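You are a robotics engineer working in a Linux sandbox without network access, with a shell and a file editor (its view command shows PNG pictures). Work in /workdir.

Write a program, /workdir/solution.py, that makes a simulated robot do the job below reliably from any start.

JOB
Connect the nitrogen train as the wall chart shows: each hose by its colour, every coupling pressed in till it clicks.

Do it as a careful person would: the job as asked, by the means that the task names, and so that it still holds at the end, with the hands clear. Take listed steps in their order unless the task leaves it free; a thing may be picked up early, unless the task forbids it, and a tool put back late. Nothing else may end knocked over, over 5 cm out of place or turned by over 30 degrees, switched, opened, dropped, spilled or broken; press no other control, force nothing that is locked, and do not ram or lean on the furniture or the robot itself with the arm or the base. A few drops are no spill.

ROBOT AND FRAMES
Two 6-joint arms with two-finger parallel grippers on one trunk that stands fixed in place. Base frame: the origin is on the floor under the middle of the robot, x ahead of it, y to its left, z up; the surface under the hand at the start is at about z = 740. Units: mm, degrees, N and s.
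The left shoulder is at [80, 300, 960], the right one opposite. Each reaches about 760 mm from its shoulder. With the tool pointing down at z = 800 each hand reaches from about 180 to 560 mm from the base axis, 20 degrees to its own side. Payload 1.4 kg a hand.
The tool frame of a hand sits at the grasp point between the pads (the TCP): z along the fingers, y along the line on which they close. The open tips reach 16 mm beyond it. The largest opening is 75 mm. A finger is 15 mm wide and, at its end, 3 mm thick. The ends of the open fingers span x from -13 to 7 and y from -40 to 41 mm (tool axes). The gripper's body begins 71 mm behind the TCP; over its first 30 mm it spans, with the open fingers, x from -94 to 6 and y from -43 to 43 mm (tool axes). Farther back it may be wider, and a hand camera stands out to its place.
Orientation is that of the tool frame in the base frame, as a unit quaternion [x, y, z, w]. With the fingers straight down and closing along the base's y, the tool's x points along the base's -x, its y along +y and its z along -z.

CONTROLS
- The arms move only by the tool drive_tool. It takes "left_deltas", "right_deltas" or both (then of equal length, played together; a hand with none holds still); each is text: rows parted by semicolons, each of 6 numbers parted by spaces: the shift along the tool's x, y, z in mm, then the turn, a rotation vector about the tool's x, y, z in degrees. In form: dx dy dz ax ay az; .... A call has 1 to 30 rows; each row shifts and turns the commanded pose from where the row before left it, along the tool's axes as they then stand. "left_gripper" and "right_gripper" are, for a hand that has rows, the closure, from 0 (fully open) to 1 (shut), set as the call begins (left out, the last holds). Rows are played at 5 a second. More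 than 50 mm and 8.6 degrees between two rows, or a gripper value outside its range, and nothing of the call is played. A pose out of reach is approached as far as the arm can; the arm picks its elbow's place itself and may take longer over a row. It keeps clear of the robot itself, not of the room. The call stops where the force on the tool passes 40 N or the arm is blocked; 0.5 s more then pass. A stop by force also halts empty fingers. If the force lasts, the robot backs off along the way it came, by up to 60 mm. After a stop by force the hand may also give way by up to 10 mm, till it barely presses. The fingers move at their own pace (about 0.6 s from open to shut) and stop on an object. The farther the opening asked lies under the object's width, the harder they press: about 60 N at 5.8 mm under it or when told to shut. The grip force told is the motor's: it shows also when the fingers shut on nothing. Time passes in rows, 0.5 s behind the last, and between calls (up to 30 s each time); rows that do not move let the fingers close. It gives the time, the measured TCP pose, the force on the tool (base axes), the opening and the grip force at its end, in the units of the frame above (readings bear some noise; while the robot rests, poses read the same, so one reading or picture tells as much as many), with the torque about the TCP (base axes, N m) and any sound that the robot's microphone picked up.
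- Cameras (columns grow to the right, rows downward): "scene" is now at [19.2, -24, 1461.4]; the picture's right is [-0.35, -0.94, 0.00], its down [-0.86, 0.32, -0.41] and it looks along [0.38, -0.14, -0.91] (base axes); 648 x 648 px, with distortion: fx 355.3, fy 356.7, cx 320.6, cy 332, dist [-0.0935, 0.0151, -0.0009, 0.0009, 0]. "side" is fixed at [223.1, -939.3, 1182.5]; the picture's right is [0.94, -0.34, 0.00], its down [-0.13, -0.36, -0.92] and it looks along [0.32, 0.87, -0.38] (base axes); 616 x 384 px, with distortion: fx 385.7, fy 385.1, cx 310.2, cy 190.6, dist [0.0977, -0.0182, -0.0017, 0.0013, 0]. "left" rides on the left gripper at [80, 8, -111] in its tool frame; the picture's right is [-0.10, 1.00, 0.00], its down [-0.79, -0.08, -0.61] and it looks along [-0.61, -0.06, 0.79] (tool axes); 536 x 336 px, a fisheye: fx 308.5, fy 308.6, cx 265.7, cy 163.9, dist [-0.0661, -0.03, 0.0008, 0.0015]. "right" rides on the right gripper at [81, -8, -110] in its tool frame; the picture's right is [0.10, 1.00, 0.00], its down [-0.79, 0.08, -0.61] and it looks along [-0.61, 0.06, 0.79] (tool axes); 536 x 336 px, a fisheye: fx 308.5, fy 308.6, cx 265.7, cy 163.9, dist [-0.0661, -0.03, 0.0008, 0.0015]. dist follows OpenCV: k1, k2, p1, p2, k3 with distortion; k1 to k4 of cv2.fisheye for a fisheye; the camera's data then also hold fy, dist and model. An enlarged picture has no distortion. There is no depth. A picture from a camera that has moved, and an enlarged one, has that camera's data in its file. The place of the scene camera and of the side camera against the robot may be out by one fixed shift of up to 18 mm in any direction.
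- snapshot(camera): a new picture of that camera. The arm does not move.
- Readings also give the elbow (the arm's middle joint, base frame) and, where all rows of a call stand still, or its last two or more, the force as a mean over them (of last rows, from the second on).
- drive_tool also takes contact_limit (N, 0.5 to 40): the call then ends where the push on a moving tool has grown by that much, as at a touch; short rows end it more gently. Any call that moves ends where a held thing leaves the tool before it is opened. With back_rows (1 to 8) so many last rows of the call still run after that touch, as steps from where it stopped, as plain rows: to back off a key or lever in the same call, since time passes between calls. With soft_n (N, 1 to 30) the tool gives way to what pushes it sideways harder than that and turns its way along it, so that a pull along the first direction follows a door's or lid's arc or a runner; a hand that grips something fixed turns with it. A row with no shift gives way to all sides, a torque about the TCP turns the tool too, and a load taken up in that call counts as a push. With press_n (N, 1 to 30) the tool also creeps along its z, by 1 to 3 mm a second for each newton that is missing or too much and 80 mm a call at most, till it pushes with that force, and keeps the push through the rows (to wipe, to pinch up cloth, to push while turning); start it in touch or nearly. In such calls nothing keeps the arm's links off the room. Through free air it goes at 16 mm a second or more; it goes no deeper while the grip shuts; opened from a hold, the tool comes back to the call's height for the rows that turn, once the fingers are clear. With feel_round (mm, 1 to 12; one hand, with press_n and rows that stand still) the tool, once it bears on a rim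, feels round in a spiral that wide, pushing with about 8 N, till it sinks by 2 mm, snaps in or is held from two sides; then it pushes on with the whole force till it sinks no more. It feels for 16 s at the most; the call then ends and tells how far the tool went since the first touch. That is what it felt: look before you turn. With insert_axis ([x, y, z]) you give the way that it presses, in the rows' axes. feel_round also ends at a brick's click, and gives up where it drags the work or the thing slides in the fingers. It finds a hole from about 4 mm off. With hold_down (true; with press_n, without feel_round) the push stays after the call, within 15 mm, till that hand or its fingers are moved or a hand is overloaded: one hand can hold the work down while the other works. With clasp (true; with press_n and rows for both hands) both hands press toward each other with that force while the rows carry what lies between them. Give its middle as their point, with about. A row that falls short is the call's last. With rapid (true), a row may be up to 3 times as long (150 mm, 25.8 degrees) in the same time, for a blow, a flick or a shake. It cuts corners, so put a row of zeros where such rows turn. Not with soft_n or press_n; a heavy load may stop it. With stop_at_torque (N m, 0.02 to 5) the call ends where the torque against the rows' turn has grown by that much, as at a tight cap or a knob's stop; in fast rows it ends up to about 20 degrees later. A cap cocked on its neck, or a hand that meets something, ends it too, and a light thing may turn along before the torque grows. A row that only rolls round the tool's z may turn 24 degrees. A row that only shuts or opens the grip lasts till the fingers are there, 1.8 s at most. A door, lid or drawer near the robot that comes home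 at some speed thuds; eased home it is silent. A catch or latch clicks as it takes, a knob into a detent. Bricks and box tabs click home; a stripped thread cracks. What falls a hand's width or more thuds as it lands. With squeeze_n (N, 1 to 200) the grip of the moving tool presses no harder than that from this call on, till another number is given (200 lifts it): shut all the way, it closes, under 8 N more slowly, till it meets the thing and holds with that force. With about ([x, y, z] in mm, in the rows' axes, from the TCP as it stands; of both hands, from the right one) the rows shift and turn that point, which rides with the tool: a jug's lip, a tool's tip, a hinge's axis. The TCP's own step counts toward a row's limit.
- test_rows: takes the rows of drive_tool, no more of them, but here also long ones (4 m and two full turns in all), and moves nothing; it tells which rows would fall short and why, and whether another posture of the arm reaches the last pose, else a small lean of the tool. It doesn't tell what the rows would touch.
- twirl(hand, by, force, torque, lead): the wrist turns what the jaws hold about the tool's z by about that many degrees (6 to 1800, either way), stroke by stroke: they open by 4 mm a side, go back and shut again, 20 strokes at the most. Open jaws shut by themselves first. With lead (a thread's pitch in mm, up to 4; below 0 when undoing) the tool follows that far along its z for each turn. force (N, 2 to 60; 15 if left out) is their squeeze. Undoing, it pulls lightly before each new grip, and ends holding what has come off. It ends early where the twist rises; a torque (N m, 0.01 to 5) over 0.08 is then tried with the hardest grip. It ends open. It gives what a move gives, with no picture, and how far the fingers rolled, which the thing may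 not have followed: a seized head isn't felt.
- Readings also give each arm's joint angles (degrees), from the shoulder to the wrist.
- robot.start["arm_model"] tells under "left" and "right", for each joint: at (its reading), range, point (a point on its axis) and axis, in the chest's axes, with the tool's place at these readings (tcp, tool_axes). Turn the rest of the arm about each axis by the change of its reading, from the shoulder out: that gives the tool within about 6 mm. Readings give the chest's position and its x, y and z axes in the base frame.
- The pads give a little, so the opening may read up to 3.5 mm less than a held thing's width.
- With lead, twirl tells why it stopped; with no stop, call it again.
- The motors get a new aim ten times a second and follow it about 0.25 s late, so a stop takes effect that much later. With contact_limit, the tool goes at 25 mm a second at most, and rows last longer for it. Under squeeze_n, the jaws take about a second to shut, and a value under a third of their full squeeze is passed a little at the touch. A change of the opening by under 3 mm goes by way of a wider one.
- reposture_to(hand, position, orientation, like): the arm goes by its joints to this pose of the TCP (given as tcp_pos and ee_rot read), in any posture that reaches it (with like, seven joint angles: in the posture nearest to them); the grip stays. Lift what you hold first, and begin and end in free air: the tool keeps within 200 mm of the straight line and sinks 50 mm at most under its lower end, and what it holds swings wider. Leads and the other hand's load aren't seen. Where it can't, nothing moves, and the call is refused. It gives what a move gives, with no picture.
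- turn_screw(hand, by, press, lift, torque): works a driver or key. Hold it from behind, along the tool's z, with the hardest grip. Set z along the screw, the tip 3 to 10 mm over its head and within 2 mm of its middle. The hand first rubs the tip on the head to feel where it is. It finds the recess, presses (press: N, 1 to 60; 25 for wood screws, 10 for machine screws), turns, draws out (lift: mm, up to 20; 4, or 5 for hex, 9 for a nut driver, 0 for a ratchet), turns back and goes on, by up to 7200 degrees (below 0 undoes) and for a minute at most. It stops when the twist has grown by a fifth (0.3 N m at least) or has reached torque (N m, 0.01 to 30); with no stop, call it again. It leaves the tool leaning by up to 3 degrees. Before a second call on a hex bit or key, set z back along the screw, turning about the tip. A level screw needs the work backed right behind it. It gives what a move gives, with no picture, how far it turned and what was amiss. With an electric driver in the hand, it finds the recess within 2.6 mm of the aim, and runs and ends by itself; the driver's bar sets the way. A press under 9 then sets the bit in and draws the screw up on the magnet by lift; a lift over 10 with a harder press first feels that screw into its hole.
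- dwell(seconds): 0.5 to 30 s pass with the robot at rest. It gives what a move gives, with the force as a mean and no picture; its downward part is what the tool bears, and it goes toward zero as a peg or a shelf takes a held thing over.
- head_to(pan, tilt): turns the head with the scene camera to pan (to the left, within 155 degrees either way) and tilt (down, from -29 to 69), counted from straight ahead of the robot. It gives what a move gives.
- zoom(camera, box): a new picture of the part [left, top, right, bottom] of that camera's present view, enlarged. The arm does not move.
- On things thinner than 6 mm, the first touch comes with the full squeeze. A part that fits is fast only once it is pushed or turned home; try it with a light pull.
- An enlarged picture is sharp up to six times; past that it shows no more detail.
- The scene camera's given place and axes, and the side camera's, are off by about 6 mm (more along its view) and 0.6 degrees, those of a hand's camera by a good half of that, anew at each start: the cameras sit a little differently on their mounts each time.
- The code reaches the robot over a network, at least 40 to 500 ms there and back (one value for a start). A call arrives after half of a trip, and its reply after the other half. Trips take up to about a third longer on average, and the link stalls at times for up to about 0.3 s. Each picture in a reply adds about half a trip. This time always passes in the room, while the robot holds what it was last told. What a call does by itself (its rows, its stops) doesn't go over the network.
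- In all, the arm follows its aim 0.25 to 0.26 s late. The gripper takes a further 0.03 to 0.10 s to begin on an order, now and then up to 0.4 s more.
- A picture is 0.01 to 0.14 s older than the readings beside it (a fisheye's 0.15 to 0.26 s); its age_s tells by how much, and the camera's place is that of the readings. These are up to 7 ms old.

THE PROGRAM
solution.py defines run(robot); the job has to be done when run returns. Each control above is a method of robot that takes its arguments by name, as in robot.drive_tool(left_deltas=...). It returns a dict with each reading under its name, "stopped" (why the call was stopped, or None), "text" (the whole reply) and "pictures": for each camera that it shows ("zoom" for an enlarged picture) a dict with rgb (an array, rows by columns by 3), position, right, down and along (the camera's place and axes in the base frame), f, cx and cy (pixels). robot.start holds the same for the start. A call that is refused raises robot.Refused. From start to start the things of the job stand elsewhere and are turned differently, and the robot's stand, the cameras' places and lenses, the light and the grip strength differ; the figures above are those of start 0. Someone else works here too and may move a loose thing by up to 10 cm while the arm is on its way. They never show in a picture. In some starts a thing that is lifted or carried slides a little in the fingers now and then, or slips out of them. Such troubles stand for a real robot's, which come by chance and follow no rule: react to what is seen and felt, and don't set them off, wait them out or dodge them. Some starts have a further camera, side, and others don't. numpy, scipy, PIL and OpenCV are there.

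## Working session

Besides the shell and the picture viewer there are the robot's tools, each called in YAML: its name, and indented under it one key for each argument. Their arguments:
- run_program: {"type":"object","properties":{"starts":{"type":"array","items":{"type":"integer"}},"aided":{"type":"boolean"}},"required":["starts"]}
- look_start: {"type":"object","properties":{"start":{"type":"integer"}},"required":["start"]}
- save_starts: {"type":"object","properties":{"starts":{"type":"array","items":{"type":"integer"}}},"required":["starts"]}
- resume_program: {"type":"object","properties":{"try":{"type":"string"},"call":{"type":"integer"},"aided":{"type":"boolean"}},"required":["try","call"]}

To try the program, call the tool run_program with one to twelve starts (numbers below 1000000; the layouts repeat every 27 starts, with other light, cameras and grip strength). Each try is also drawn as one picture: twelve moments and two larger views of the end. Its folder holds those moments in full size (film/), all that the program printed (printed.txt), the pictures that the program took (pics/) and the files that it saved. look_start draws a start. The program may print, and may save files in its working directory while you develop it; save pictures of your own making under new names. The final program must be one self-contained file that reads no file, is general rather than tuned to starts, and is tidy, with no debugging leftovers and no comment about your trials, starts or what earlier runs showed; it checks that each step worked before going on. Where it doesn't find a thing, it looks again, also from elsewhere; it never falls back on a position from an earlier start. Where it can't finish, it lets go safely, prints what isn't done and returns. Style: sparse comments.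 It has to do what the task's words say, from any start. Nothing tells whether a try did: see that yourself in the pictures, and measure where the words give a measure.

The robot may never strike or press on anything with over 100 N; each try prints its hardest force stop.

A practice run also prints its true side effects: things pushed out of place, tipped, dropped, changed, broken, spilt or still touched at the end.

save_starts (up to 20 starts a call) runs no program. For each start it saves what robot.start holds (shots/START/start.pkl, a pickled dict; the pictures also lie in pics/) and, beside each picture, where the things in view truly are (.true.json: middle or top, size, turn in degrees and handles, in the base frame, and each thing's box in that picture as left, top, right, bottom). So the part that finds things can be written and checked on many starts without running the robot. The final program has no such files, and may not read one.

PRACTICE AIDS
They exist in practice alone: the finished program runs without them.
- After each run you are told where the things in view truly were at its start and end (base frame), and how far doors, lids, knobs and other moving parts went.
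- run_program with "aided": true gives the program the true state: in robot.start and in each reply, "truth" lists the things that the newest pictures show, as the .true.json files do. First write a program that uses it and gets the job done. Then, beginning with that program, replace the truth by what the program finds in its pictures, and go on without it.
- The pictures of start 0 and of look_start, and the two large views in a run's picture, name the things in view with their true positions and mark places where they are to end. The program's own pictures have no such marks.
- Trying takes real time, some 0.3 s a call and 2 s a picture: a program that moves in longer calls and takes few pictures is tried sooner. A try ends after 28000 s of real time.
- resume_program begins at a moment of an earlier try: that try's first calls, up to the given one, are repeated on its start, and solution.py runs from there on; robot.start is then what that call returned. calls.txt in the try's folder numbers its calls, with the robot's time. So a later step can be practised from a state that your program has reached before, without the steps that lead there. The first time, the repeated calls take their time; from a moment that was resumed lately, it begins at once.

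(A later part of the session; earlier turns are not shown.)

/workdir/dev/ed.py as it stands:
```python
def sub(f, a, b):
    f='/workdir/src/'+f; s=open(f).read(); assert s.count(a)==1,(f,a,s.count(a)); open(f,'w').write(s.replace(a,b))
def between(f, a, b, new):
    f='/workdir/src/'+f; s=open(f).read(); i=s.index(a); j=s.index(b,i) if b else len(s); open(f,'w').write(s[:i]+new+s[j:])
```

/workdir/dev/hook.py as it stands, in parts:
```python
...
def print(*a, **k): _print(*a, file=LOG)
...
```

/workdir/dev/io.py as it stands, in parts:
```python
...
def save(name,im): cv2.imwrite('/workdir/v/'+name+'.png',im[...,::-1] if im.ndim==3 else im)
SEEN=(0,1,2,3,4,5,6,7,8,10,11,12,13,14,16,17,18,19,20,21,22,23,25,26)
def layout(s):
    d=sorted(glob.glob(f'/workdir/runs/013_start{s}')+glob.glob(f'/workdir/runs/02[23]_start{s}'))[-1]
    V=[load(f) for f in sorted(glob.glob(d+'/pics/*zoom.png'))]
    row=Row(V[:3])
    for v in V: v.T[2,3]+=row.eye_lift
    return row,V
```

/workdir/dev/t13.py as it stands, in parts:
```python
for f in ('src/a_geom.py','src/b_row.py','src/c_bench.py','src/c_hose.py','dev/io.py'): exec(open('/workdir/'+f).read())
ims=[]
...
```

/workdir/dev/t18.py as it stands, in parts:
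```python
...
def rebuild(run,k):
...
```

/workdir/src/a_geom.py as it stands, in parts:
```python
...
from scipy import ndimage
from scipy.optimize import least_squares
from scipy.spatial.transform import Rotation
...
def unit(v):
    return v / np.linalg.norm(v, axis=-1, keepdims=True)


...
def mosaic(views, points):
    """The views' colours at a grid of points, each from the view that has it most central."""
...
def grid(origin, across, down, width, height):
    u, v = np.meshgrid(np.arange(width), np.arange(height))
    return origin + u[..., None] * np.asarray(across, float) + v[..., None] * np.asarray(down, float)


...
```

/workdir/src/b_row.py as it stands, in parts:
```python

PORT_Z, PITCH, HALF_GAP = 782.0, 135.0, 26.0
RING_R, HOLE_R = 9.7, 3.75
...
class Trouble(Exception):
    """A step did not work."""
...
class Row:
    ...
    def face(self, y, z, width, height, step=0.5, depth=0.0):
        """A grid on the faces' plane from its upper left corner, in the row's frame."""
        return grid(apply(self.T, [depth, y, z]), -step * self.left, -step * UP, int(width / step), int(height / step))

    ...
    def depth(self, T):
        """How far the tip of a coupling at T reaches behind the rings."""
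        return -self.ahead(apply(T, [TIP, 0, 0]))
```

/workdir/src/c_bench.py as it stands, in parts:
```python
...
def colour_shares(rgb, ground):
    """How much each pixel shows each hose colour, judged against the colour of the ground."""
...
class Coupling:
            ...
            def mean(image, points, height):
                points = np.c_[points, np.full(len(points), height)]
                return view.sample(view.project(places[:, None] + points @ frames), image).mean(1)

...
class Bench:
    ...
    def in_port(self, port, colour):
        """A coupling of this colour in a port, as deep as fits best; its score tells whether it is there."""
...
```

```bash
cd /workdir && cat src/g_plug.py src/h_job.py dev/hook.py
```

```text
PUSHES = ((21, 0), (24, 5), (26, -4), (29, 2))


class Insertion:
    """A held coupling at its port. Offsets from the port's axis are aside + i up, as the hand reckons them."""

    def __init__(self, hand, held, port):
        self.hand, self.held, self.port, self.row = hand, held, port, hand.row
        self.tip, self.offset = apply(held, [TIP, 0, 0]), 0j

    def at(self, deep, rock=0, aside=0):
        T = self.row.before(self.port, -deep, self.offset.imag, self.offset.real + self.hand.sign * aside)
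        return T @ shift(TIP - 6) @ pose(rot([0, -rock, 0]), [0, 0, 0]) @ shift(6 - TIP) @ inv(self.held)

    def depth(self):
        return self.row.depth(self.hand.tool() @ self.held)

    def off_axis(self):
        d = apply(self.hand.tool(), self.tip) - self.row.ports[self.port]
        return complex(d @ self.row.left, d[2])

    def push(self, *stages):
        """Pushes through stages (pose, force), which a stop may cut short, and returns the depth."""
        with suppress(Trouble):
            self.hand.press(*((T, force * self.row.inward) for T, force in stages))
        if self.hand.reading("gripper_width") < 11:
            raise Trouble("the coupling slipped out of the fingers")
        return self.depth()

    def press_home(self, touch, pushes=PUSHES):
        """Presses harder and harder, rocking a little, till the latch clicks."""
        for force, rock in pushes:
            # The push is eased off within the call, as a call that ends in it counts as blocked.
            home = self.at(touch + 9 + 0.25 * force, rock)
            self.push((self.at(touch + 7, rock), 8), (home, force), (home, force + 0.1), (self.at(touch + 9, rock), 0))
            if self.hand.link.heard("snap", "click"):
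                break

    def probe(self):
        """Tries the hole with a light push and, if the stem goes in, presses on. Returns the offset tried."""
        hand = self.hand
        hand.move(self.at(-15, aside=7), step=6)
        hand.creep(self.at(-9, aside=3), 0.9)
        hand.creep(self.at(-4), 0.6)
        load = hand.load
        hand.move(self.at(3), step=2.5)
        hand.load = load
        touch = self.push((self.at(max(self.depth(), 1) + 2), 3))
        tried = self.off_axis()
        if self.push((self.at(touch + 6), 12), (self.at(touch + 6), 12.1), (self.at(touch + 5), 7)) - touch > 3.2:
            self.press_home(touch)
        else:
            self.push((self.at(touch), 0))
        return tried

    def seek(self):
        """Tries where the hole is likeliest, given this hand's earlier finds and the misses so far."""
        hand = self.hand
        self.offset, drift = sum(hand.finds) / (len(hand.finds) + 0.7), 0j
        places = self.offset + flat(patch((-10, 10), (-10, 10), 0.5)).reshape(41, 41)
        odds = (1 + ((places - self.offset).real / 4.5) ** 2 + ((places - self.offset).imag / 5.5) ** 2) ** -3
        hand.settle(nudged(self.at(-26), np.r_[-7 * UP, 0, 0, 0]), [5, 2.5, 3], self.tip, tries=4)
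        hand.locate()
        hand.link.sounds.clear()
        for _ in range(12):
            tried = self.probe()
            if hand.link.heard("snap", "click"):
                hand.finds.append(tried)
                return True
            hand.move(self.at(-6), step=5)
            odds *= 1 - 0.85 / (1 + (np.abs(places - tried) / 2.3) ** 6)
            drift += 0.4 * (tried - self.offset - drift)
            self.offset = places.flat[cv2.GaussianBlur(odds, (0, 0), 2.5).argmax()] - drift
        return False


class Job:
    def __init__(self, robot):
        self.link = Link(robot)
        self.hands = [Hand(self.link, side) for side in ("left", "right")]
        self.row, self.whole, self.wanted = None, None, {}
        self.clicked, self.pressed, self.setbacks = set(), Counter(), Counter()
        self.tried, self.doubted = [], []

    def park(self, hand):
        if np.abs(hand.aim - hand.rest).max() > 3:
            self.travel(hand, hand.rest)
        hand.anchor()

    def travel(self, hand, goal, **options):
        """Takes an empty hand through free air, by way of a drawn-in posture where the direct way is tight."""
        def room(q):
            points = apply(hand.tool(q), outline(40))
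            return min(np.min(self.row.ahead(points[points[:, 2] < 960]), initial=99), points[:, 2].min() - PORT_Z)

        start = hand.joints()
        hand.local = np.zeros(6)
        waypoints = [goal]
        if self.row is not None:
            least = min(room(start), room(goal), 30) - 2
            drawn_in = [np.r_[q[0], hand.rest[1:]] for q in (start, goal)]
            ways = [[goal], [drawn_in[1], goal], [drawn_in[0], goal], [*drawn_in, goal]]
            rooms = [min(room(q) for a, b in zip([start, *way], way) for q in np.linspace(a, b, 12)) for way in ways]
            waypoints = ways[int(np.argmax(np.minimum(rooms, least)))]
        path = [q for a, b in zip([start, *waypoints], waypoints) for q in hand.between(a, b, 38, 6.5)]
        hand.follow(path, 48, **options)

    def scene(self, points, half):
        """Enlarged scene pictures round the points, each about half millimetres to either side."""
        views = []
        for point in points:
            pixels = half * self.whole.f[0] / apply(inv(self.whole.T), point)[2]
            views.append(self.link.zoom("scene", self.whole, self.whole.project(point), pixels))
            views[-1].T[2, 3] += self.row.eye_lift if self.row else 0
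        return views

    def find_row(self):
        self.link("head_to", pan=-8, tilt=58)
        self.whole = self.link.snapshot("scene")
        self.row = Row(self.scene([np.array([480.0, y, 780]) for y in (330, -60, -450)], 230))
        for hand in self.hands:
            hand.row = self.row

    def read_chart(self):
        self.wanted = {"blue": (0, 2), "red": (1, 3), "yellow": (4, 7), "green": (5, 8), "black": (6, 9)}

    def calibrate(self, hand):
        outer = self.row.ports[0 if hand.sign > 0 else -1, 1]
        shots = []
        for extra in (0, 1, 2):
            for share, ahead, z, yaw, tilt in ((0.95, 185, 870, 10, 0), (0.85, 125, 860, 0, 30), (0.65, 95, 825, 30, 44),
                                               (0.1, 95, 830, 0, 46), (0.25, 130, 850, -35, 35), (0.4, 180, 860, -10, 3),
                                               (0.7, 175, 840, -15, 0), (0.6, 90, 825, -30, 44)):
                place = [self.row.T[0, 3] - ahead - 8 * extra, share * outer + hand.sign * 22 * extra, z + 10 * extra]
                q = hand.solve(pose(attitude(hand.sign * yaw, tilt), place))
                if q is not None:
                    self.travel(hand, q, **{f"{hand.side}_gripper": 0})
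                    shots.append((hand.joints(), hand.snapshot()))
            if hand.calibrate(shots):
                return self.park(hand)
        raise Trouble(f"the {hand.side} hand's camera could not be calibrated")

    def survey(self):
        """Looks at the bench and the ports with both hands out of the way."""
        for hand in self.hands:
            self.park(hand)
        span = np.linspace(self.row.y[0] - 40, self.row.y[-1] + 40, 3)
        bench = Bench(self.scene([apply(self.row.T, [-120, y, AXIS_Z]) for y in span], 215), self.row)
        hoses, taken = {}, set()
        for colour, ports in self.wanted.items():
            seated = [end for port in ports
                      if (end := bench.in_port(port, colour)).score > (0.5 if port in self.clicked else 0.7)]
            taken.update(end.port for end in seated)
            if hose := Tracer(bench, colour).hose(seated):
                hoses[colour] = hose
        self.clicked &= taken
        return Planner(bench, hoses, self.wanted, self.hands, self.tried)

    def confirm(self, grasp):
        """Checks with the hand's camera that a coupling still lies there, unless two surveys agree that it does."""
        end = grasp.coupling
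        if end.port is None and end.score and not any(np.abs(gap(T, end.T)).max() < 5 for T in self.doubted):
            seen = end.seen_in(grasp.hand.zoom(end.place, 60))
            if seen.score < 0.5 or np.any(np.abs(gap(np.eye(4), inv(end.T) @ seen.T)[[0, 1, 5]]) > [7, 4, 10]):
                self.doubted.append(end.T)
                return False
        return True

    def pick(self, grasp):
        """Takes hold of a coupling or its hose. Returns False if the bench needs another look first."""
        hand, T = grasp.hand, grasp.tool()
        opening = grasp.opening if grasp.sweep is None else 1.5
        self.travel(hand, hand.solve(raised(T, 55), margin=0), **{f"{hand.side}_gripper": 1 - grasp.opening / 75})
        hand.locate()
        if not self.confirm(grasp):
            return False
        if grasp.sweep is not None:
            hand.move(grasp.tool(grasp.sweep, 52), step=15, **{f"{hand.side}_gripper": 1 - opening / 75})
            hand.move(grasp.tool(grasp.sweep, 17), raised(T, 17), step=7)
            hand.grip(grasp.opening)
        hand.move(raised(T, 14), step=15)
        hand.settle(raised(T, 13), [2.5, 2, 3], APEX)
        hand.move(raised(T, 0.7), step=5)
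        if np.any(np.abs(hand.settle(T, [2.5, 2.5, 1.2], APEX, tries=5)) > ([9, 6, 9] if grasp.on_hose() else [6, 6, 3.5])):
            raise Trouble(f"the fingers did not get down beside the {grasp.coupling.colour} coupling")
        width = hand.grip(0, squeeze_n=20 if grasp.on_hose() else 200)
        if not (2 < width < 11 if grasp.on_hose() else 11 < width < 18.5):
            raise Trouble(f"the fingers missed the {grasp.coupling.colour} coupling")
        return True

    def carry(self, grasp, poses):
        held = inv(grasp.held())
        grasp.hand.haul([T @ held for T in poses], min(6 + 3 * self.setbacks[grasp.coupling.colour], 12))

    def plug(self, grasp, port, route, last):
        held = grasp.held()
        if last:
            # The hose of a second end comes down from its port and lifts the coupling's rear.
            held = held @ pose(rot([0, 3, 0]), [0, 0, 1.0])
        self.carry(grasp, route)
        if not Insertion(grasp.hand, held, port).seek():
            grasp.hand.move(*(T @ inv(grasp.held()) for T in route[::-1]), raised(grasp.tool(), 3), step=17)
            raise Trouble(f"the {grasp.coupling.colour} coupling did not click")
        self.clicked.add(port)

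    def press_in(self, grasp):
        """Presses home a coupling that sticks in its port."""
        port = grasp.coupling.port
        insertion = Insertion(grasp.hand, grasp.held(), port)
        insertion.offset = insertion.off_axis()
        self.link.sounds.clear()
        insertion.press_home(3, PUSHES[:1] if port in self.clicked else PUSHES)
        if self.link.heard("snap", "click"):
            self.clicked.add(port)

    def release(self, hand, opening):
        hand.aim_here()
        hand.grip(opening)
        T = hand.tool()
        hand.move(nudged(T, np.r_[max(0, PORT_Z + 65 - T[2, 3]) * UP - 12 * self.row.inward, 0, 0, 0]), step=15)

    def unseated(self, planner):
        """The couplings in ports that have not clicked, or that stand out."""
        return [end for hose in planner.hoses.values() for end in hose.ends if end.port is not None
                and (self.pressed[end.port] < 2 and self.row.depth(end.T) < 10.3 if end.port in self.clicked
                     else self.pressed[end.port] < 4)]

    def step(self, planner):
        """Makes one move. Returns False if there is none to make."""
        for end in self.unseated(planner):
            self.pressed[end.port] += 1
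            if grasp := planner.for_pressing(end):
                return self.perform(grasp, self.press_in)
        if not (move := planner.next_move(self.setbacks)):
            return False
        grasp, goal = move
        if np.ndim(goal):
            return self.perform(grasp, self.lay, planner.route_to_spot(grasp, goal))
        last = len(planner.hoses[grasp.coupling.colour].loose) == 1
        return self.perform(grasp, self.plug, goal, planner.route_to_port(grasp, goal), last)

    def lay(self, grasp, route):
        self.carry(grasp, route)
        self.setbacks[grasp.coupling.colour] += 0.5

    def perform(self, grasp, action, *arguments):
        try:
            if not self.pick(grasp):
                return True
            action(grasp, *arguments)
        except Trouble as trouble:
            print(f"{trouble}; trying again")
            self.setbacks[grasp.coupling.colour] += 1
            self.tried.append(grasp)
        with suppress(Trouble):
            self.release(grasp.hand, grasp.opening)
        return True

    def work(self):
        for hand in self.hands:
            self.park(hand)
        self.find_row()
        self.read_chart()
        for hand in self.hands:
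            self.calibrate(hand)
        for _ in range(32):
            if not self.step(self.survey()) or sum(self.setbacks.values()) > 9:
                break
        self.survey()


def run(robot):
    Job(robot).work()


# ---- dev logging ----
import pickle, time, os, sys
np.set_printoptions(precision=1, suppress=True, linewidth=200)
DEV = dict(truth=[], n=0, shots=[], job=None, off=np.zeros(3), benches=[], notes=[])
def _true(colour, near):
    c = [t for t in DEV['truth'] if t['name'] == colour + ' coupling']
    if not c: return None
    t = min(c, key=lambda t: np.linalg.norm(np.array(t['centre']) + DEV['off'] - near))
    return np.r_[np.array(t['centre']) + DEV['off'], wrap(t['yaw'] + 90), t['tilt'] - 90]
LOG = open('log.txt', 'w', buffering=1)
_print = print
def print(*a, **k): _print(*a, file=LOG)
def _say(*a): print('[%d %.0fs]' % (DEV['n'], DEV['job'].link.now['time']), *a)
def _wrap(cls, name, after=None, before=None):
    f = getattr(cls, name)
    def g(self, *a, **k):
        if before: before(self, *a, **k)
        n = DEV['n']; r = f(self, *a, **k); DEV['calls'] = DEV['n'] - n
        if after: after(self, r, *a, **k)
        return r
    setattr(cls, name, g)
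def _call(self, r, name, **k):
    DEV['n'] += 1
    if r.get('truth'): DEV['truth'] = r['truth']
    if r.get('stopped') or 'out of reach' in r['text'] and name != 'test_rows' or r.get('heard') not in (None, '', 'snap'):
        _say('  !', r.get('heard'), r.get('stopped'), [v for k, v in r.items() if 'out of reach' in k])
def _state(self, *a, **k):
    j = DEV['job']
    hands = [{a: (list(b) if isinstance(b, list) else b) for a, b in h.__dict__.items() if a not in ('link', 'row', 'whole')} for h in j.hands]
    g = DEV.get('g')
    DEV.setdefault('states', {})[DEV['n']] = dict(hands=hands, row=j.row and dict(j.row.__dict__), off=DEV['off'],
        job={a: (b.copy() if hasattr(b, 'copy') else b) for a, b in j.__dict__.items() if a not in ('link', 'hands', 'row', 'whole', 'tried')},
        whole=getattr(j, 'whole', None) and j.whole.__dict__,
        g=g and dict(g.__dict__, hand=g.hand.side, coupling=dict(g.coupling.__dict__)))
def _make(cls, d):
    o = cls.__new__(cls); o.__dict__.update(d); return o
def restore(robot, run, n):
    st = pickle.load(open('/workdir/shots/%d/start.pkl' % (int(run.split('start')[1]) % 27), 'rb'))
    S = pickle.load(open('/workdir/runs/%s/states.pkl' % run, 'rb'))[n]
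    now = robot.start; job = DEV['job'] = Job(type('R', (), dict(start=st))); job.link.robot, job.link.now = robot, now
    job.__dict__.update(S['job']); job.row = _make(Row, S['row']); job.whole = _make(View, S['whole']); DEV['n'] = n; DEV['off'] = S['off']; DEV['benches'].append(0)
    DEV['truth'] = now.get('truth', [])
    for h, d in zip(job.hands, S['hands']): h.__dict__.update(d); h.row = job.row
    if S['g']: DEV['g'] = _make(Grasp, dict(S['g'], hand=job.hands[S['g']['hand'] == 'right'], coupling=_make(Coupling, S['g']['coupling'])))
    return job
_wrap(Link, '__call__', _call, _state)
def _rowxy(row, c): x, y, _ = apply(inv(row.T), c.place); return -x, y, wrap(c.heading - row.yaw)
def draw(p, g=None, route=()):
    im = p.bench.image.copy(); px = lambda P: np.int32(16 * p.bench.pixels(P))
    for h in p.hoses.values():
        for q in px(h.line)[::2]: cv2.circle(im, tuple(map(int, q)), 12, (255, 255, 255), -1, cv2.LINE_AA, 4)
    if g:
        P = flat(np.array([g.frame[:3, 3]] + [T[:3, 3] for T in route]))
        cv2.polylines(im, [px(P)], False, (255, 0, 255), 1, cv2.LINE_AA, 4); cv2.circle(im, tuple(map(int, px(P)[0])), 160, (255, 0, 255), 1, cv2.LINE_AA, 4)
        if len(route): cv2.polylines(im, [px(flat(apply(route[-1], [[-18, 0, 0], [30, 0, 0]])))], False, (0, 255, 255), 2, cv2.LINE_AA, 4)
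        if g.sweep is not None: cv2.polylines(im, [px(flat(apply(g.frame, [[0, 0, 0], [g.sweep.real, g.sweep.imag, 0]])))], False, (255, 128, 0), 2, cv2.LINE_AA, 4)
    return im
def _bench(g=None, route=()):
    im = draw(DEV['p'], g, route); cv2.putText(im, str(len(DEV['benches'])), (130, 325), 0, 0.9, (255, 255, 0), 2)
    cv2.imwrite('bench%02d.jpg' % len(DEV['benches']), im[..., ::-1])
def _survey(self, p, *a):
    ends = [c for h in p.hoses.values() for c in h.ends]; loose = [c for c in ends if c.port is None]
    if not DEV['benches'] and DEV['truth']:
        for _ in range(2):
            DEV['off'][:2] += np.median([(c.place + 6 * c.T[:3, 0] - _true(c.colour, c.place)[:3])[:2] for c in loose], 0)
    DEV['benches'].append(0); DEV['p'] = p; _bench()
    _say('SURVEY', len(DEV['benches']), ' '.join('%s(%.0f,%.0f,%.0f%s)' % (c.colour[:3], *_rowxy(self.row, c), '|%.2f' % c.score if c.score < 0.8 else '') for c in loose),
         ' '.join('%d:%.1f' % (c.port, self.row.depth(c.T)) + ('|%.2f' % c.score if c.score < 0.75 else '') for c in ends if c.port is not None),
         'MISSING %s' % (set(self.wanted) - set(p.hoses)) if len(p.hoses) < 5 else '')
_wrap(Job, 'survey', _survey)
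def _c(z): return 'None' if z is None else '(%.0f,%.0f)' % (z.real, z.imag)
def _g(g): return '%s %s(%.0f,%.0f,%.0f) st%.0f tilt%.0f turn%.0f open%.0f cost%.0f sweep %s retreat %s' % (g.hand.side, g.coupling.colour, *_rowxy(g.hand.row, g.coupling), g.station, g.tilt, g.turn, g.opening, g.cost, _c(g.sweep), _c(g.retreat))
def _perform(self, g, action, *a):
    route = next((x for x in a if isinstance(x, list)), ()); DEV['g'] = g; _bench(g, route); DEV['pull'] = []; DEV['pr'] = []
    name = 'LAY' if action.__name__ == 'lay' else 'PLUG' if a else 'PRESS'; DEV['notes'].append(name)
    _say(name, _g(g), *[x for x in a if not isinstance(x, list)], 'route', len(route))
_wrap(Job, 'perform', before=_perform)
def _inhand(hand):
    g = DEV['g']; B = hand.tool() @ g.held(); t = _true(g.coupling.colour, B[:3, 3])
    if t is None: return ''
    return 'true-nom', inv(B)[:3, :3] @ (t[:3] - apply(B, [6, 0, 0])), 'yaw %.0f pitch %.0f' % (wrap(t[3] - np.degrees(np.arctan2(B[1, 0], B[0, 0]))), -t[4] - np.degrees(np.arcsin(B[2, 0])))
def _settle(self, miss, T, tol, point=(0, 0, 0), **k):
    DEV['miss'] = miss
    if np.any(np.abs(miss) > 2 * np.array(tol)): _say('   settle', DEV['calls'], miss, 'load', self.load)
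_wrap(Arm, 'settle', _settle)
_wrap(Arm, 'grip', lambda self, w, o, **k: o == 0 and _say('   grip', w, 'miss', DEV['miss'], *_inhand(self)))
_wrap(Arm, 'weigh', lambda self, r: DEV.setdefault('pull', []).append(self.pull))
_haul = Arm.haul
def haul(self, *a):
    DEV['pull'] = []
    try: _haul(self, *a)
    finally: _say('   haul', np.array(DEV['pull']), *_inhand(self))
Arm.haul = haul
def _press(self, r, *stages):
    DEV['pr'].append('%.0fN:%.1f' % (max(F for T, F in stages), r))
_wrap(Insertion, 'push', _press)
def _probe(self, tried):
    _say('   probe', self.port, '%.1f,%.1f -> %.1f,%.1f' % (self.offset.real, self.offset.imag, tried.real, tried.imag), ' '.join(DEV['pr']), 'pull %.1f' % DEV['p0'], *DEV['h0'], 'SNAP' * self.hand.link.heard('snap')); DEV['pr'] = []
def _p0(self): DEV['p0'] = self.hand.pull; DEV['h0'] = _inhand(self.hand)
_wrap(Insertion, 'probe', _probe, _p0)
_wrap(Job, 'press_in', lambda self, r, g: _say('   pressed', ' '.join(DEV['pr']), self.link.sounds))
def _seen(self, c, view):
    d = gap(np.eye(4), inv(self.T) @ c.T)[[0, 1, 5]]
    if c.score < 0.75 or np.any(np.abs(d) > [4, 2.5, 6]): _say('   seen %.2f' % c.score, d)
_wrap(Coupling, 'seen_in', _seen)
_wrap(Hand, 'calibrate', lambda self, ok, shots: _say('calib', self.side, ok, len(shots), [len(s[0]) for s in self.sightings], self.errors))
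_wrap(Hand, 'locate', lambda self, v: np.abs(self.local).max() > 2.5 and _say('   locate', len(self.sightings[-1][0]), self.local))
def finish(job, t):
    sys.stdout.flush(); pickle.dump(DEV['states'], open('states.pkl', 'wb'))
    for f in (_say, _print): f('clicked', len(job.clicked), 'setbacks', {k: v for k, v in job.setbacks.items() if v}, 'steps', len(DEV['notes']), 'real', round(time.time() - t))
def run(robot):
    job = DEV['job'] = Job(robot); t = time.time()
    try: job.work()
    finally: finish(job, t)
```

```bash
cd /workdir && cat dev/io.py && cat dev/t18.py && ls runs | tr '\n' ' ' && ls runs/022_start2/pics | head -30
```

```text
import json, glob, pickle, os, time
np.set_printoptions(precision=2,suppress=True,linewidth=200)
def load(f):
    d=json.load(open(f[:-4]+'.json')); d['rgb']=cv2.imread(f)[...,::-1]; return View(d)
def truth(s):
    t={}
    for cn in ('scene','left','right','side'):
        f=f'/workdir/shots/{s%27}/pics/000_{cn}.true.json'
        if os.path.exists(f):
            for x in json.load(open(f))['things']:
                if 'coupling' in x['name']: t[(x['name'].split()[0],)+tuple(x['centre'])]=x['yaw']+90
    return [(k[0],np.array(k[1:]),v) for k,v in t.items()]
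def save(name,im): cv2.imwrite('/workdir/v/'+name+'.png',im[...,::-1] if im.ndim==3 else im)
SEEN=(0,1,2,3,4,5,6,7,8,10,11,12,13,14,16,17,18,19,20,21,22,23,25,26)
def layout(s):
    d=sorted(glob.glob(f'/workdir/runs/013_start{s}')+glob.glob(f'/workdir/runs/02[23]_start{s}'))[-1]
    V=[load(f) for f in sorted(glob.glob(d+'/pics/*zoom.png'))]
    row=Row(V[:3])
    for v in V: v.T[2,3]+=row.eye_lift
    return row,V
# replan offline: t18.py RUN survey...
import glob, sys, os, re
os.chdir('/tmp')
for f in sorted(glob.glob('/workdir/src/*.py'))+['/workdir/dev/hook.py','/workdir/dev/io.py']: exec(open(f).read())
print=_print
Arm.spares_robot=lambda self,T: (T@self.mount())[0,3]>200 or (T@self.mount())[2,3]>815
def rebuild(run,k):
    d='/workdir/runs/'+run; n=int(re.search(r'\[(\d+) \d+s\] SURVEY %d '%k,open(d+'/log.txt').read()).group(1))
    S=pickle.load(open(d+'/states.pkl','rb')); n0=max(m for m in S if m<=n-1)
    st=pickle.load(open('/workdir/shots/%d/start.pkl'%(int(run.split('start')[1])%27),'rb'))
    job=restore(type('R',(),dict(start=st)),run,n0); job.tried=[]
    Z=[int(l.split()[0]) for l in open(d+'/calls.txt') if l.split()[-1]=='zoom']; F=sorted(glob.glob(d+'/pics/*_zoom.png'),key=lambda f:int(os.path.basename(f).split('_')[0]))
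    V=[load(f) for z,f in zip(Z,F) if n-3<z<=n]
    for v in V: v.T[2,3]+=job.row.eye_lift
    job.park=lambda h:None; job.scene=lambda *a:V
    return job,Job.survey(job)
if __name__=='__main__' and len(sys.argv)>2:
    ims=[]
    for a in sys.argv[1:]:
        if 'start' in a: run=a; continue
        job,p=rebuild(run,int(a)); t=time.time(); m=p.next_move(Counter()); g=None; route=()
        if m:
            g,goal=m; route=p.route_to_spot(g,goal) if np.ndim(goal) else p.route_to_port(g,goal)
            print(run,a,_g(g),'SPOT' if np.ndim(goal) else goal,len(route),{k[:3]:round(v) for k,v in p.ranking().items()},[round(c) for c,_ in p.options(g.coupling.colour)],'t%.1f'%(time.time()-t))
        im=draw(p,g,route); cv2.putText(im,run+':'+a,(120,330),0,0.8,(255,255,0),2); ims.append(im[:,110:-110])
    k=0.7 if len(ims)>4 else 1; n=3 if len(ims)>4 else 2
    ims=[cv2.resize(i,None,fx=k,fy=k,interpolation=cv2.INTER_AREA) for i in ims]; ims+=[ims[0]*0]*(-len(ims)%n)
    save('s',np.vstack([np.hstack(ims[i:i+n]) for i in range(0,len(ims),n)]))
003_start0 004_start0 005_start0 006_start0 007_start0 008_start0 009_start0 010_start0 011_start0 012_start0 013_start0 013_start1 013_start11 013_start16 013_start19 013_start2 013_start20 013_start21 013_start4 013_start5 013_start6 013_start8 014_start0 014_start5 014_start6 015_start5 015_start6 016_start0 016_start1 017_start0 018_start0 019_start0 019_start1 019_start2 020_start0 021_start0 022_start10 022_start12 022_start13 022_start14 022_start3 022_start6 022_start7 023_start17 023_start18 023_start22 023_start23 023_start25 023_start26 024_start0 025_start0 025_start1 025_start3 025_start6 026_start0 ls: cannot access 'runs/022_start2/pics': No such file or directory
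```

```bash
cd /workdir && cat > dev/t20.py <<'EOF'
import glob
for f in sorted(glob.glob('/workdir/src/*.py'))+['/workdir/dev/io.py']: exec(open(f).read())
ims=[]
for s in (3,10,17,26):
    row,V=layout(s)
    print(s,len(V),[v.rgb.shape for v in V], row.T[:3,3], V[3].f)
    ims.append(cv2.resize(V[3].rgb,(648,648)))
save('a',np.vstack([np.hstack(ims[:2]),np.hstack(ims[2:])]))
EOF
python3 dev/t20.py
```

```text
3 7 [(648, 648, 3), (648, 648, 3), (648, 648, 3), (648, 648, 3), (648, 648, 3), (648, 648, 3), (648, 648, 3)] [518.07 248.92   0.  ] [561.7 561.7]
10 7 [(648, 648, 3), (648, 648, 3), (648, 648, 3), (648, 648, 3), (648, 648, 3), (648, 648, 3), (648, 648, 3)] [459.76 192.78   0.  ] [547.2 547.2]
17 7 [(648, 648, 3), (648, 648, 3), (648, 648, 3), (648, 648, 3), (648, 648, 3), (648, 648, 3), (648, 648, 3)] [507.68 293.03   0.  ] [551. 551.]
26 7 [(648, 648, 3), (648, 648, 3), (648, 648, 3), (648, 648, 3), (648, 648, 3), (648, 648, 3), (648, 648, 3)] [470.66 298.43   0.  ] [546.1 546.1]
```

View /workdir/v/a.png

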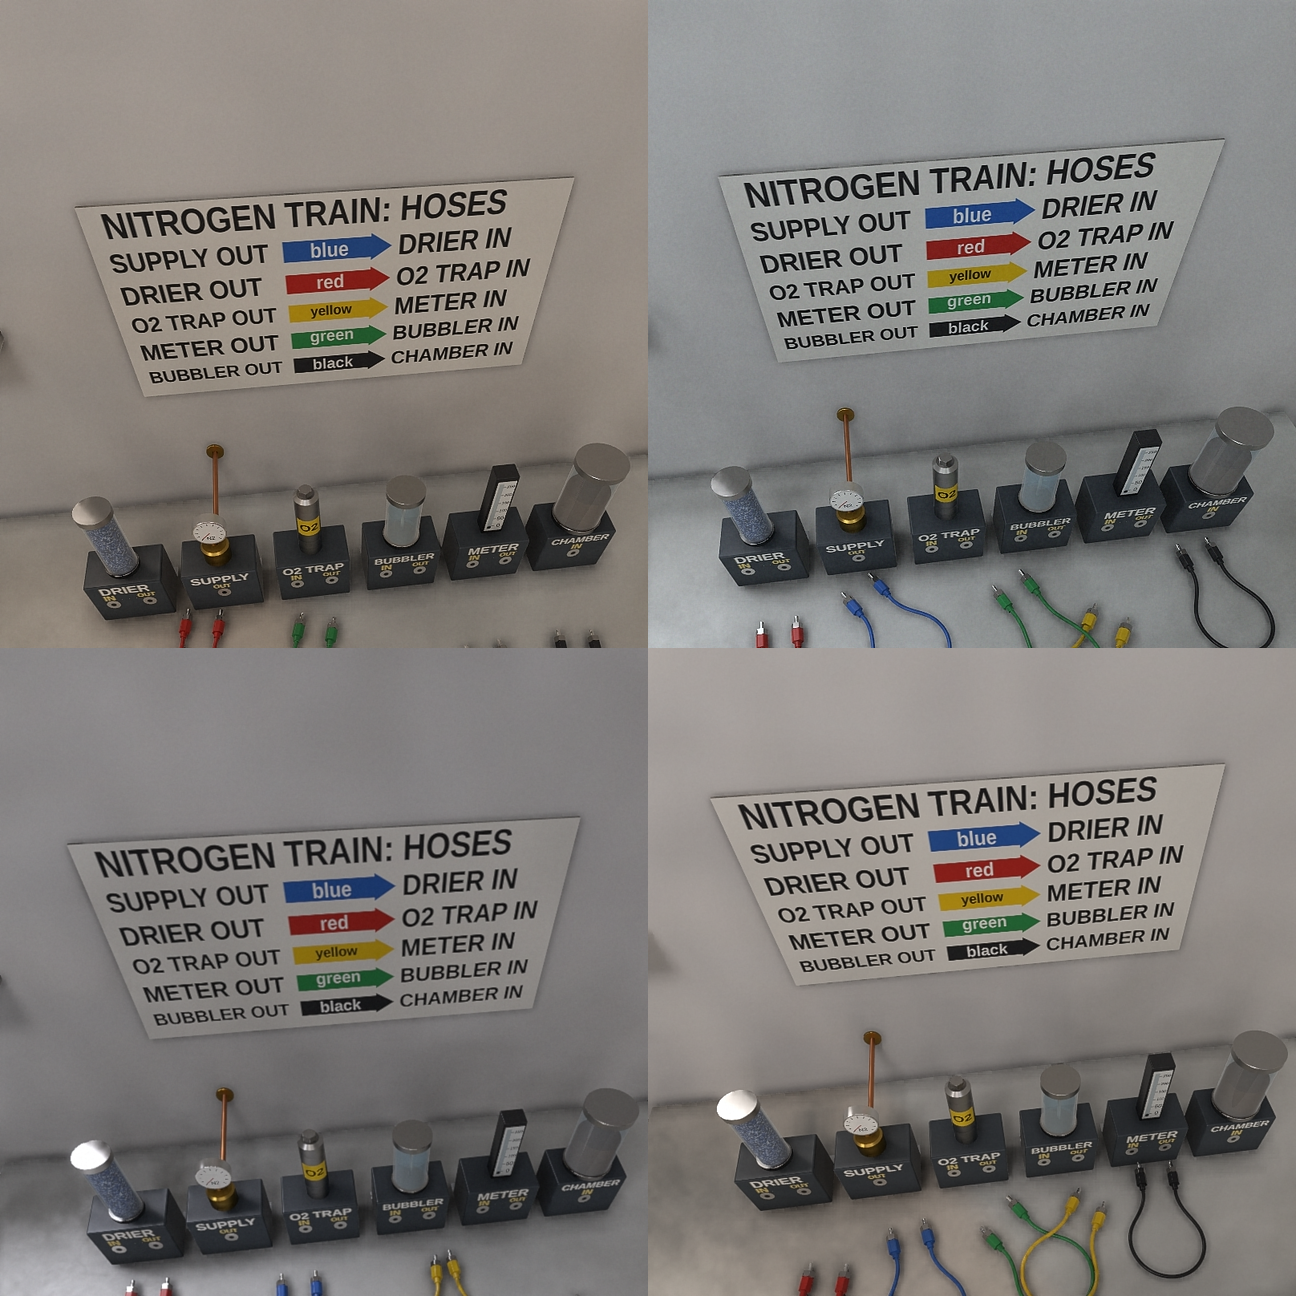

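```bash
cd /workdir && cat > dev/t20.py <<'EOF'
import glob
for f in sorted(glob.glob('/workdir/src/*.py'))+['/workdir/dev/io.py']: exec(open(f).read())
ims=[]
for s in (3,17):
    row,V=layout(s)
    mid=(row.y[0]+row.y[-1])/2
    im,seen=mosaic(V[3:4],row.face(mid+400,1330,800,480,1,190))
    f,seen=mosaic(V[:3],row.face(row.y[0]+40,830,800,70,0.5))
    ims.append(np.vstack([im,f[:,:800],f[:,800:]]))
save('a',np.hstack(ims))
EOF
python3 dev/t20.py
```

```text
(no output)
```

View /workdir/v/a.png

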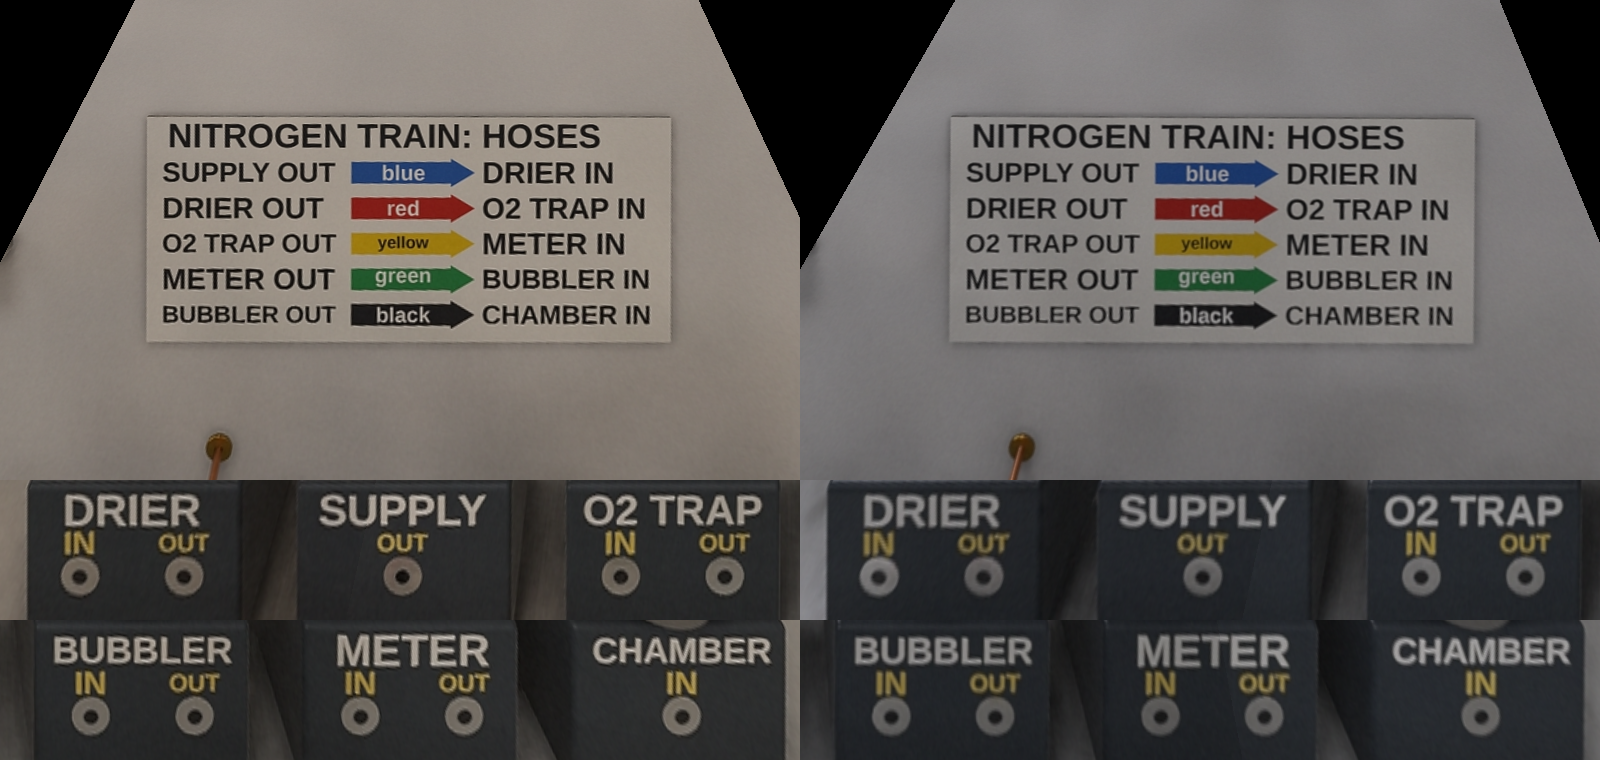

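```bash
cd /workdir && cat > src/c_chart.py <<'EOF'


def lettering(ink):
    """The writing in a strip, cut to its bounds and stretched to one size, so that a dot product compares two."""
    rows, columns = (np.flatnonzero((ink > 0.5).sum(axis) > 1) for axis in (1, 0))
    if min(len(rows), len(columns)) < 6:
        raise Trouble("a label can't be made out")
    word = cv2.resize(ink[rows[0]:rows[-1] + 1, columns[0]:columns[-1] + 1], (96, 16), interpolation=cv2.INTER_AREA)
    word = cv2.GaussianBlur(word, (0, 0), 1.2)
    return unit((word - word.mean(1, keepdims=True)).ravel())


def inked(grey):
    """A strip with light writing, scaled from 0 for its ground to 1 for its letters."""
    ground, letters = np.percentile(grey, (35, 96))
    return np.float32(np.clip((grey - ground) / max(letters - ground, 1), 0, 1))


def port_labels(views, row):
    """For each port, the name on its box and the word over its ring."""
    def label(y, top, width, height):
        return lettering(inked(mosaic(views, row.face(y + width / 2, PORT_Z + top, width, height))[0][..., :2].mean(2)))

    return [(label(-box * PITCH, 43, 98, 19), label(y, 24, 34, 13.5)) for box, y in zip(row.box, row.y)]


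def chart_entry(grey):
    """The name and the last word of an entry on the chart."""
    ink = inked(-grey)
    columns = np.flatnonzero((ink > 0.5).sum(0) > 1)
    if len(columns) < 20:
        raise Trouble("the chart can't be made out")
    split = columns[np.argmax(np.diff(columns) * (columns[1:] > columns.mean()))] + 3
    return lettering(ink[:, :split]), lettering(ink[:, split:])


def read_chart(wall, faces, row):
    """For each colour of the chart's arrows, the two ports whose labels read as the entries beside it."""
    image, seen = mosaic(wall, row.face(row.y.mean() + 500, 1350, 1000, 450, 1, WALL))
    colours, entries = [], []
    for colour, share in colour_shares(image, np.median(image[seen], 0)).items():
        solid = ndimage.binary_fill_holes((share > 0.5) & seen)
        parts = ndimage.label(solid)[0]
        sizes = np.bincount(parts[ndimage.minimum_filter(solid, 13)], minlength=1)
        if sizes.max() > 200:
            rows, columns = ndimage.find_objects(parts)[sizes.argmax() - 1]
            length, line = columns.stop - columns.start, image[rows].mean(2)
            entries += [chart_entry(line[:, max(0, columns.start - int(1.6 * length)):columns.start - 4]),
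                        chart_entry(line[:, columns.stop + 5:columns.stop + int(1.54 * length)])]
            colours.append(colour)
    if len(entries) != len(row.y):
        raise Trouble("the chart's entries and the ports do not tally")
    likeness = np.array([[(name @ box, word @ over) for box, over in port_labels(faces, row)] for name, word in entries])
    which, ports = linear_sum_assignment(likeness.sum(2), maximize=True)
    read_chart.L = likeness
    if likeness[which, ports].min() < 0.5:
        raise Trouble("the chart's entries do not match the labels")
    return {colour: tuple(sorted(map(int, pair))) for colour, pair in zip(colours, ports.reshape(-1, 2))}
EOF
python3 - <<'EOF'
exec(open('/workdir/dev/ed.py').read())
sub('a_geom.py','import least_squares','import least_squares, linear_sum_assignment')
sub('b_row.py','PORT_Z, PITCH, HALF_GAP = 782.0, 135.0, 26.0','PORT_Z, PITCH, HALF_GAP, WALL = 782.0, 135.0, 26.0, 190.0')
sub('c_chart.py',"""    likeness = np.array([[(name @ box, word @ over) for box, over in port_labels(faces, row)] for name, word in entries])
""","""    labels = port_labels(faces, row)
    likeness = np.array([[(name @ box, word @ over) for box, over in labels] for name, word in entries])
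""")
EOF
cat build.sh
cat > dev/t20.py <<'EOF'
import glob
for f in sorted(glob.glob('/workdir/src/*.py'))+['/workdir/dev/io.py']: exec(open(f).read())
W={"blue": (0, 2), "red": (1, 3), "yellow": (4, 7), "green": (5, 8), "black": (6, 9)}
for s in SEEN:
    row,V=layout(s)
    try:
        t=time.time(); w=read_chart(V[3:4],V[:3],row); L=read_chart.L; S=L.sum(2); a,b=linear_sum_assignment(S,maximize=True)
        best=L[a,b]; S2=S.copy(); S2[a,b]=-9
        print(s,len(V),w==W,best.min(0),'margin %.2f'%(S[a,b]-S2.max(1)).min(),'%.1f'%(time.time()-t))
    except Trouble as e: print(s,len(V),e)
EOF
python3 dev/t20.py
```

```text
#!/bin/sh
cd /workdir; cat src/*.py > solution.py; [ "$1" = dev ] && cat dev/hook.py >> solution.py; python3 -m pyflakes solution.py 2>/dev/null; python3 -c "import ast;ast.parse(open('/workdir/solution.py').read())"
0 3 the chart's entries and the ports do not tally
1 3 the chart's entries and the ports do not tally
2 3 the chart's entries and the ports do not tally
3 7 True [0.93 0.85] margin 0.53 0.2
4 3 the chart's entries and the ports do not tally
5 3 the chart's entries and the ports do not tally
6 7 True [0.94 0.85] margin 0.51 0.2
7 7 True [0.92 0.77] margin 0.50 0.2
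8 3 the chart's entries and the ports do not tally
10 7 True [0.95 0.87] margin 0.50 0.2
11 3 the chart's entries and the ports do not tally
12 7 True [0.96 0.85] margin 0.51 0.2
13 7 True [0.93 0.82] margin 0.50 0.2
14 7 True [0.89 0.79] margin 0.51 0.2
16 3 the chart's entries and the ports do not tally
17 7 True [0.94 0.82] margin 0.54 0.2
18 7 True [0.95 0.84] margin 0.52 0.2
19 3 the chart's entries and the ports do not tally
20 3 the chart's entries and the ports do not tally
21 3 the chart's entries and the ports do not tally
22 7 True [0.92 0.87] margin 0.49 0.2
23 7 True [0.96 0.89] margin 0.59 0.2
25 7 True [0.93 0.84] margin 0.58 0.2
26 7 True [0.94 0.79] margin 0.56 0.2
numpy/_core/fromnumeric.py:3860: RuntimeWarning: Mean of empty slice.
  return _methods._mean(a, axis=axis, dtype=dtype,
numpy/_core/_methods.py:136: RuntimeWarning: invalid value encountered in divide
  ret = um.true_divide(
```

```bash
cd /workdir && sed -i '/read_chart.L = likeness/d' src/c_chart.py && for s in 0 1 3 6; do echo == $s; grep SURVEY runs/025_start$s/log.txt | grep -o "SURVEY [0-9]*\| [69]:[-0-9.|]*" | tr '\n' ' ' | sed 's/SURVEY /S/g'; echo; done
cat > dev/t21.py <<'EOF'
import sys; sys.argv=sys.argv[:1]
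exec(open('/workdir/dev/t18.py').read())
ims=[]
for run in ('025_start0','025_start1','025_start3','025_start6'):
    n=max(int(x) for x in re.findall(r'SURVEY (\d+) ',open('/workdir/runs/'+run+'/log.txt').read()))
    job,p=rebuild(run,n); row=job.row; r=[]
    for port in (5,6,7,9):
        corner=row.ports[port]+20*row.left+25*row.inward
        im=mosaic(p.bench.views,grid(corner,-row.left/4,-row.inward/4,160,340))[0]
        im=np.uint8(255*(im/255.)**0.6)
        c=p.bench.in_port(port,{5:'green',6:'black',7:'yellow',9:'black'}[port]); cv2.putText(im,'%.1f %.2f'%(row.depth(c.T),c.score),(2,330),0,0.6,(255,0,255),2)
        r.append(im)
    ims.append(np.hstack(r))
save('a',np.vstack([np.hstack(ims[:2]),np.hstack(ims[2:])]))
EOF
python3 dev/t21.py
```

```text
== 0
S1 S2 S3 S4 S5 S6 S7 S8 S9 S10 S11 S12 S13 S14 S15 S16  9:12.0 S17  6:11.0  9:12.0 S18  6:11.0  9:12.0 
== 1
S1 S2 S3 S4 S5 S6 S7 S8 S9 S10 S11 S12 S13 S14 S15  6:8.0|0.74 S16  6:8.5|0.73 S17  6:7.0|0.74 S18  6:1.5|0.74  9:11.5 S19  6:1.5|0.74  9:11.5 
== 3
S1 S2 S3 S4 S5 S6 S7 S8 S9  9:12.0 S10  6:10.0  9:12.5 S11  6:11.5  9:12.5 S12  6:11.5  9:12.5 S13  6:11.5  9:12.0 S14  6:11.0  9:12.0 S15  6:11.0  9:12.0 
== 6
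S1 S2 S3 S4 S5 S6 S7 S8 S9 S10 S11 S12 S13 S14 S15 S16 S17 S18  9:12.0 S19  6:11.5  9:12.5 S20  6:11.5  9:12.0 
[590 0s] SURVEY 2  0:12.5 2:11.0 1:12.5 3:12.5 4:12.0 7:13.0 5:12.5 8:12.5 6:11.0 9:12.0 
[491 0s] SURVEY 4  0:14.0 2:10.5 1:13.0 3:12.5 4:13.0 7:13.0 5:12.5 8:12.0 6:1.5|0.74 9:11.5 
[390 0s] SURVEY 6  0:13.0 2:12.5 1:12.5 3:12.5 4:13.0 7:12.0 5:12.0 8:12.0 6:11.0 9:12.0 
[517 0s] SURVEY 8 red(33,-108,22) gre(153,-270,-32) gre(178,-313,-32) 0:12.0 2:11.0 3:12.0 4:12.5 7:12.0 6:11.5 9:12.0 
```

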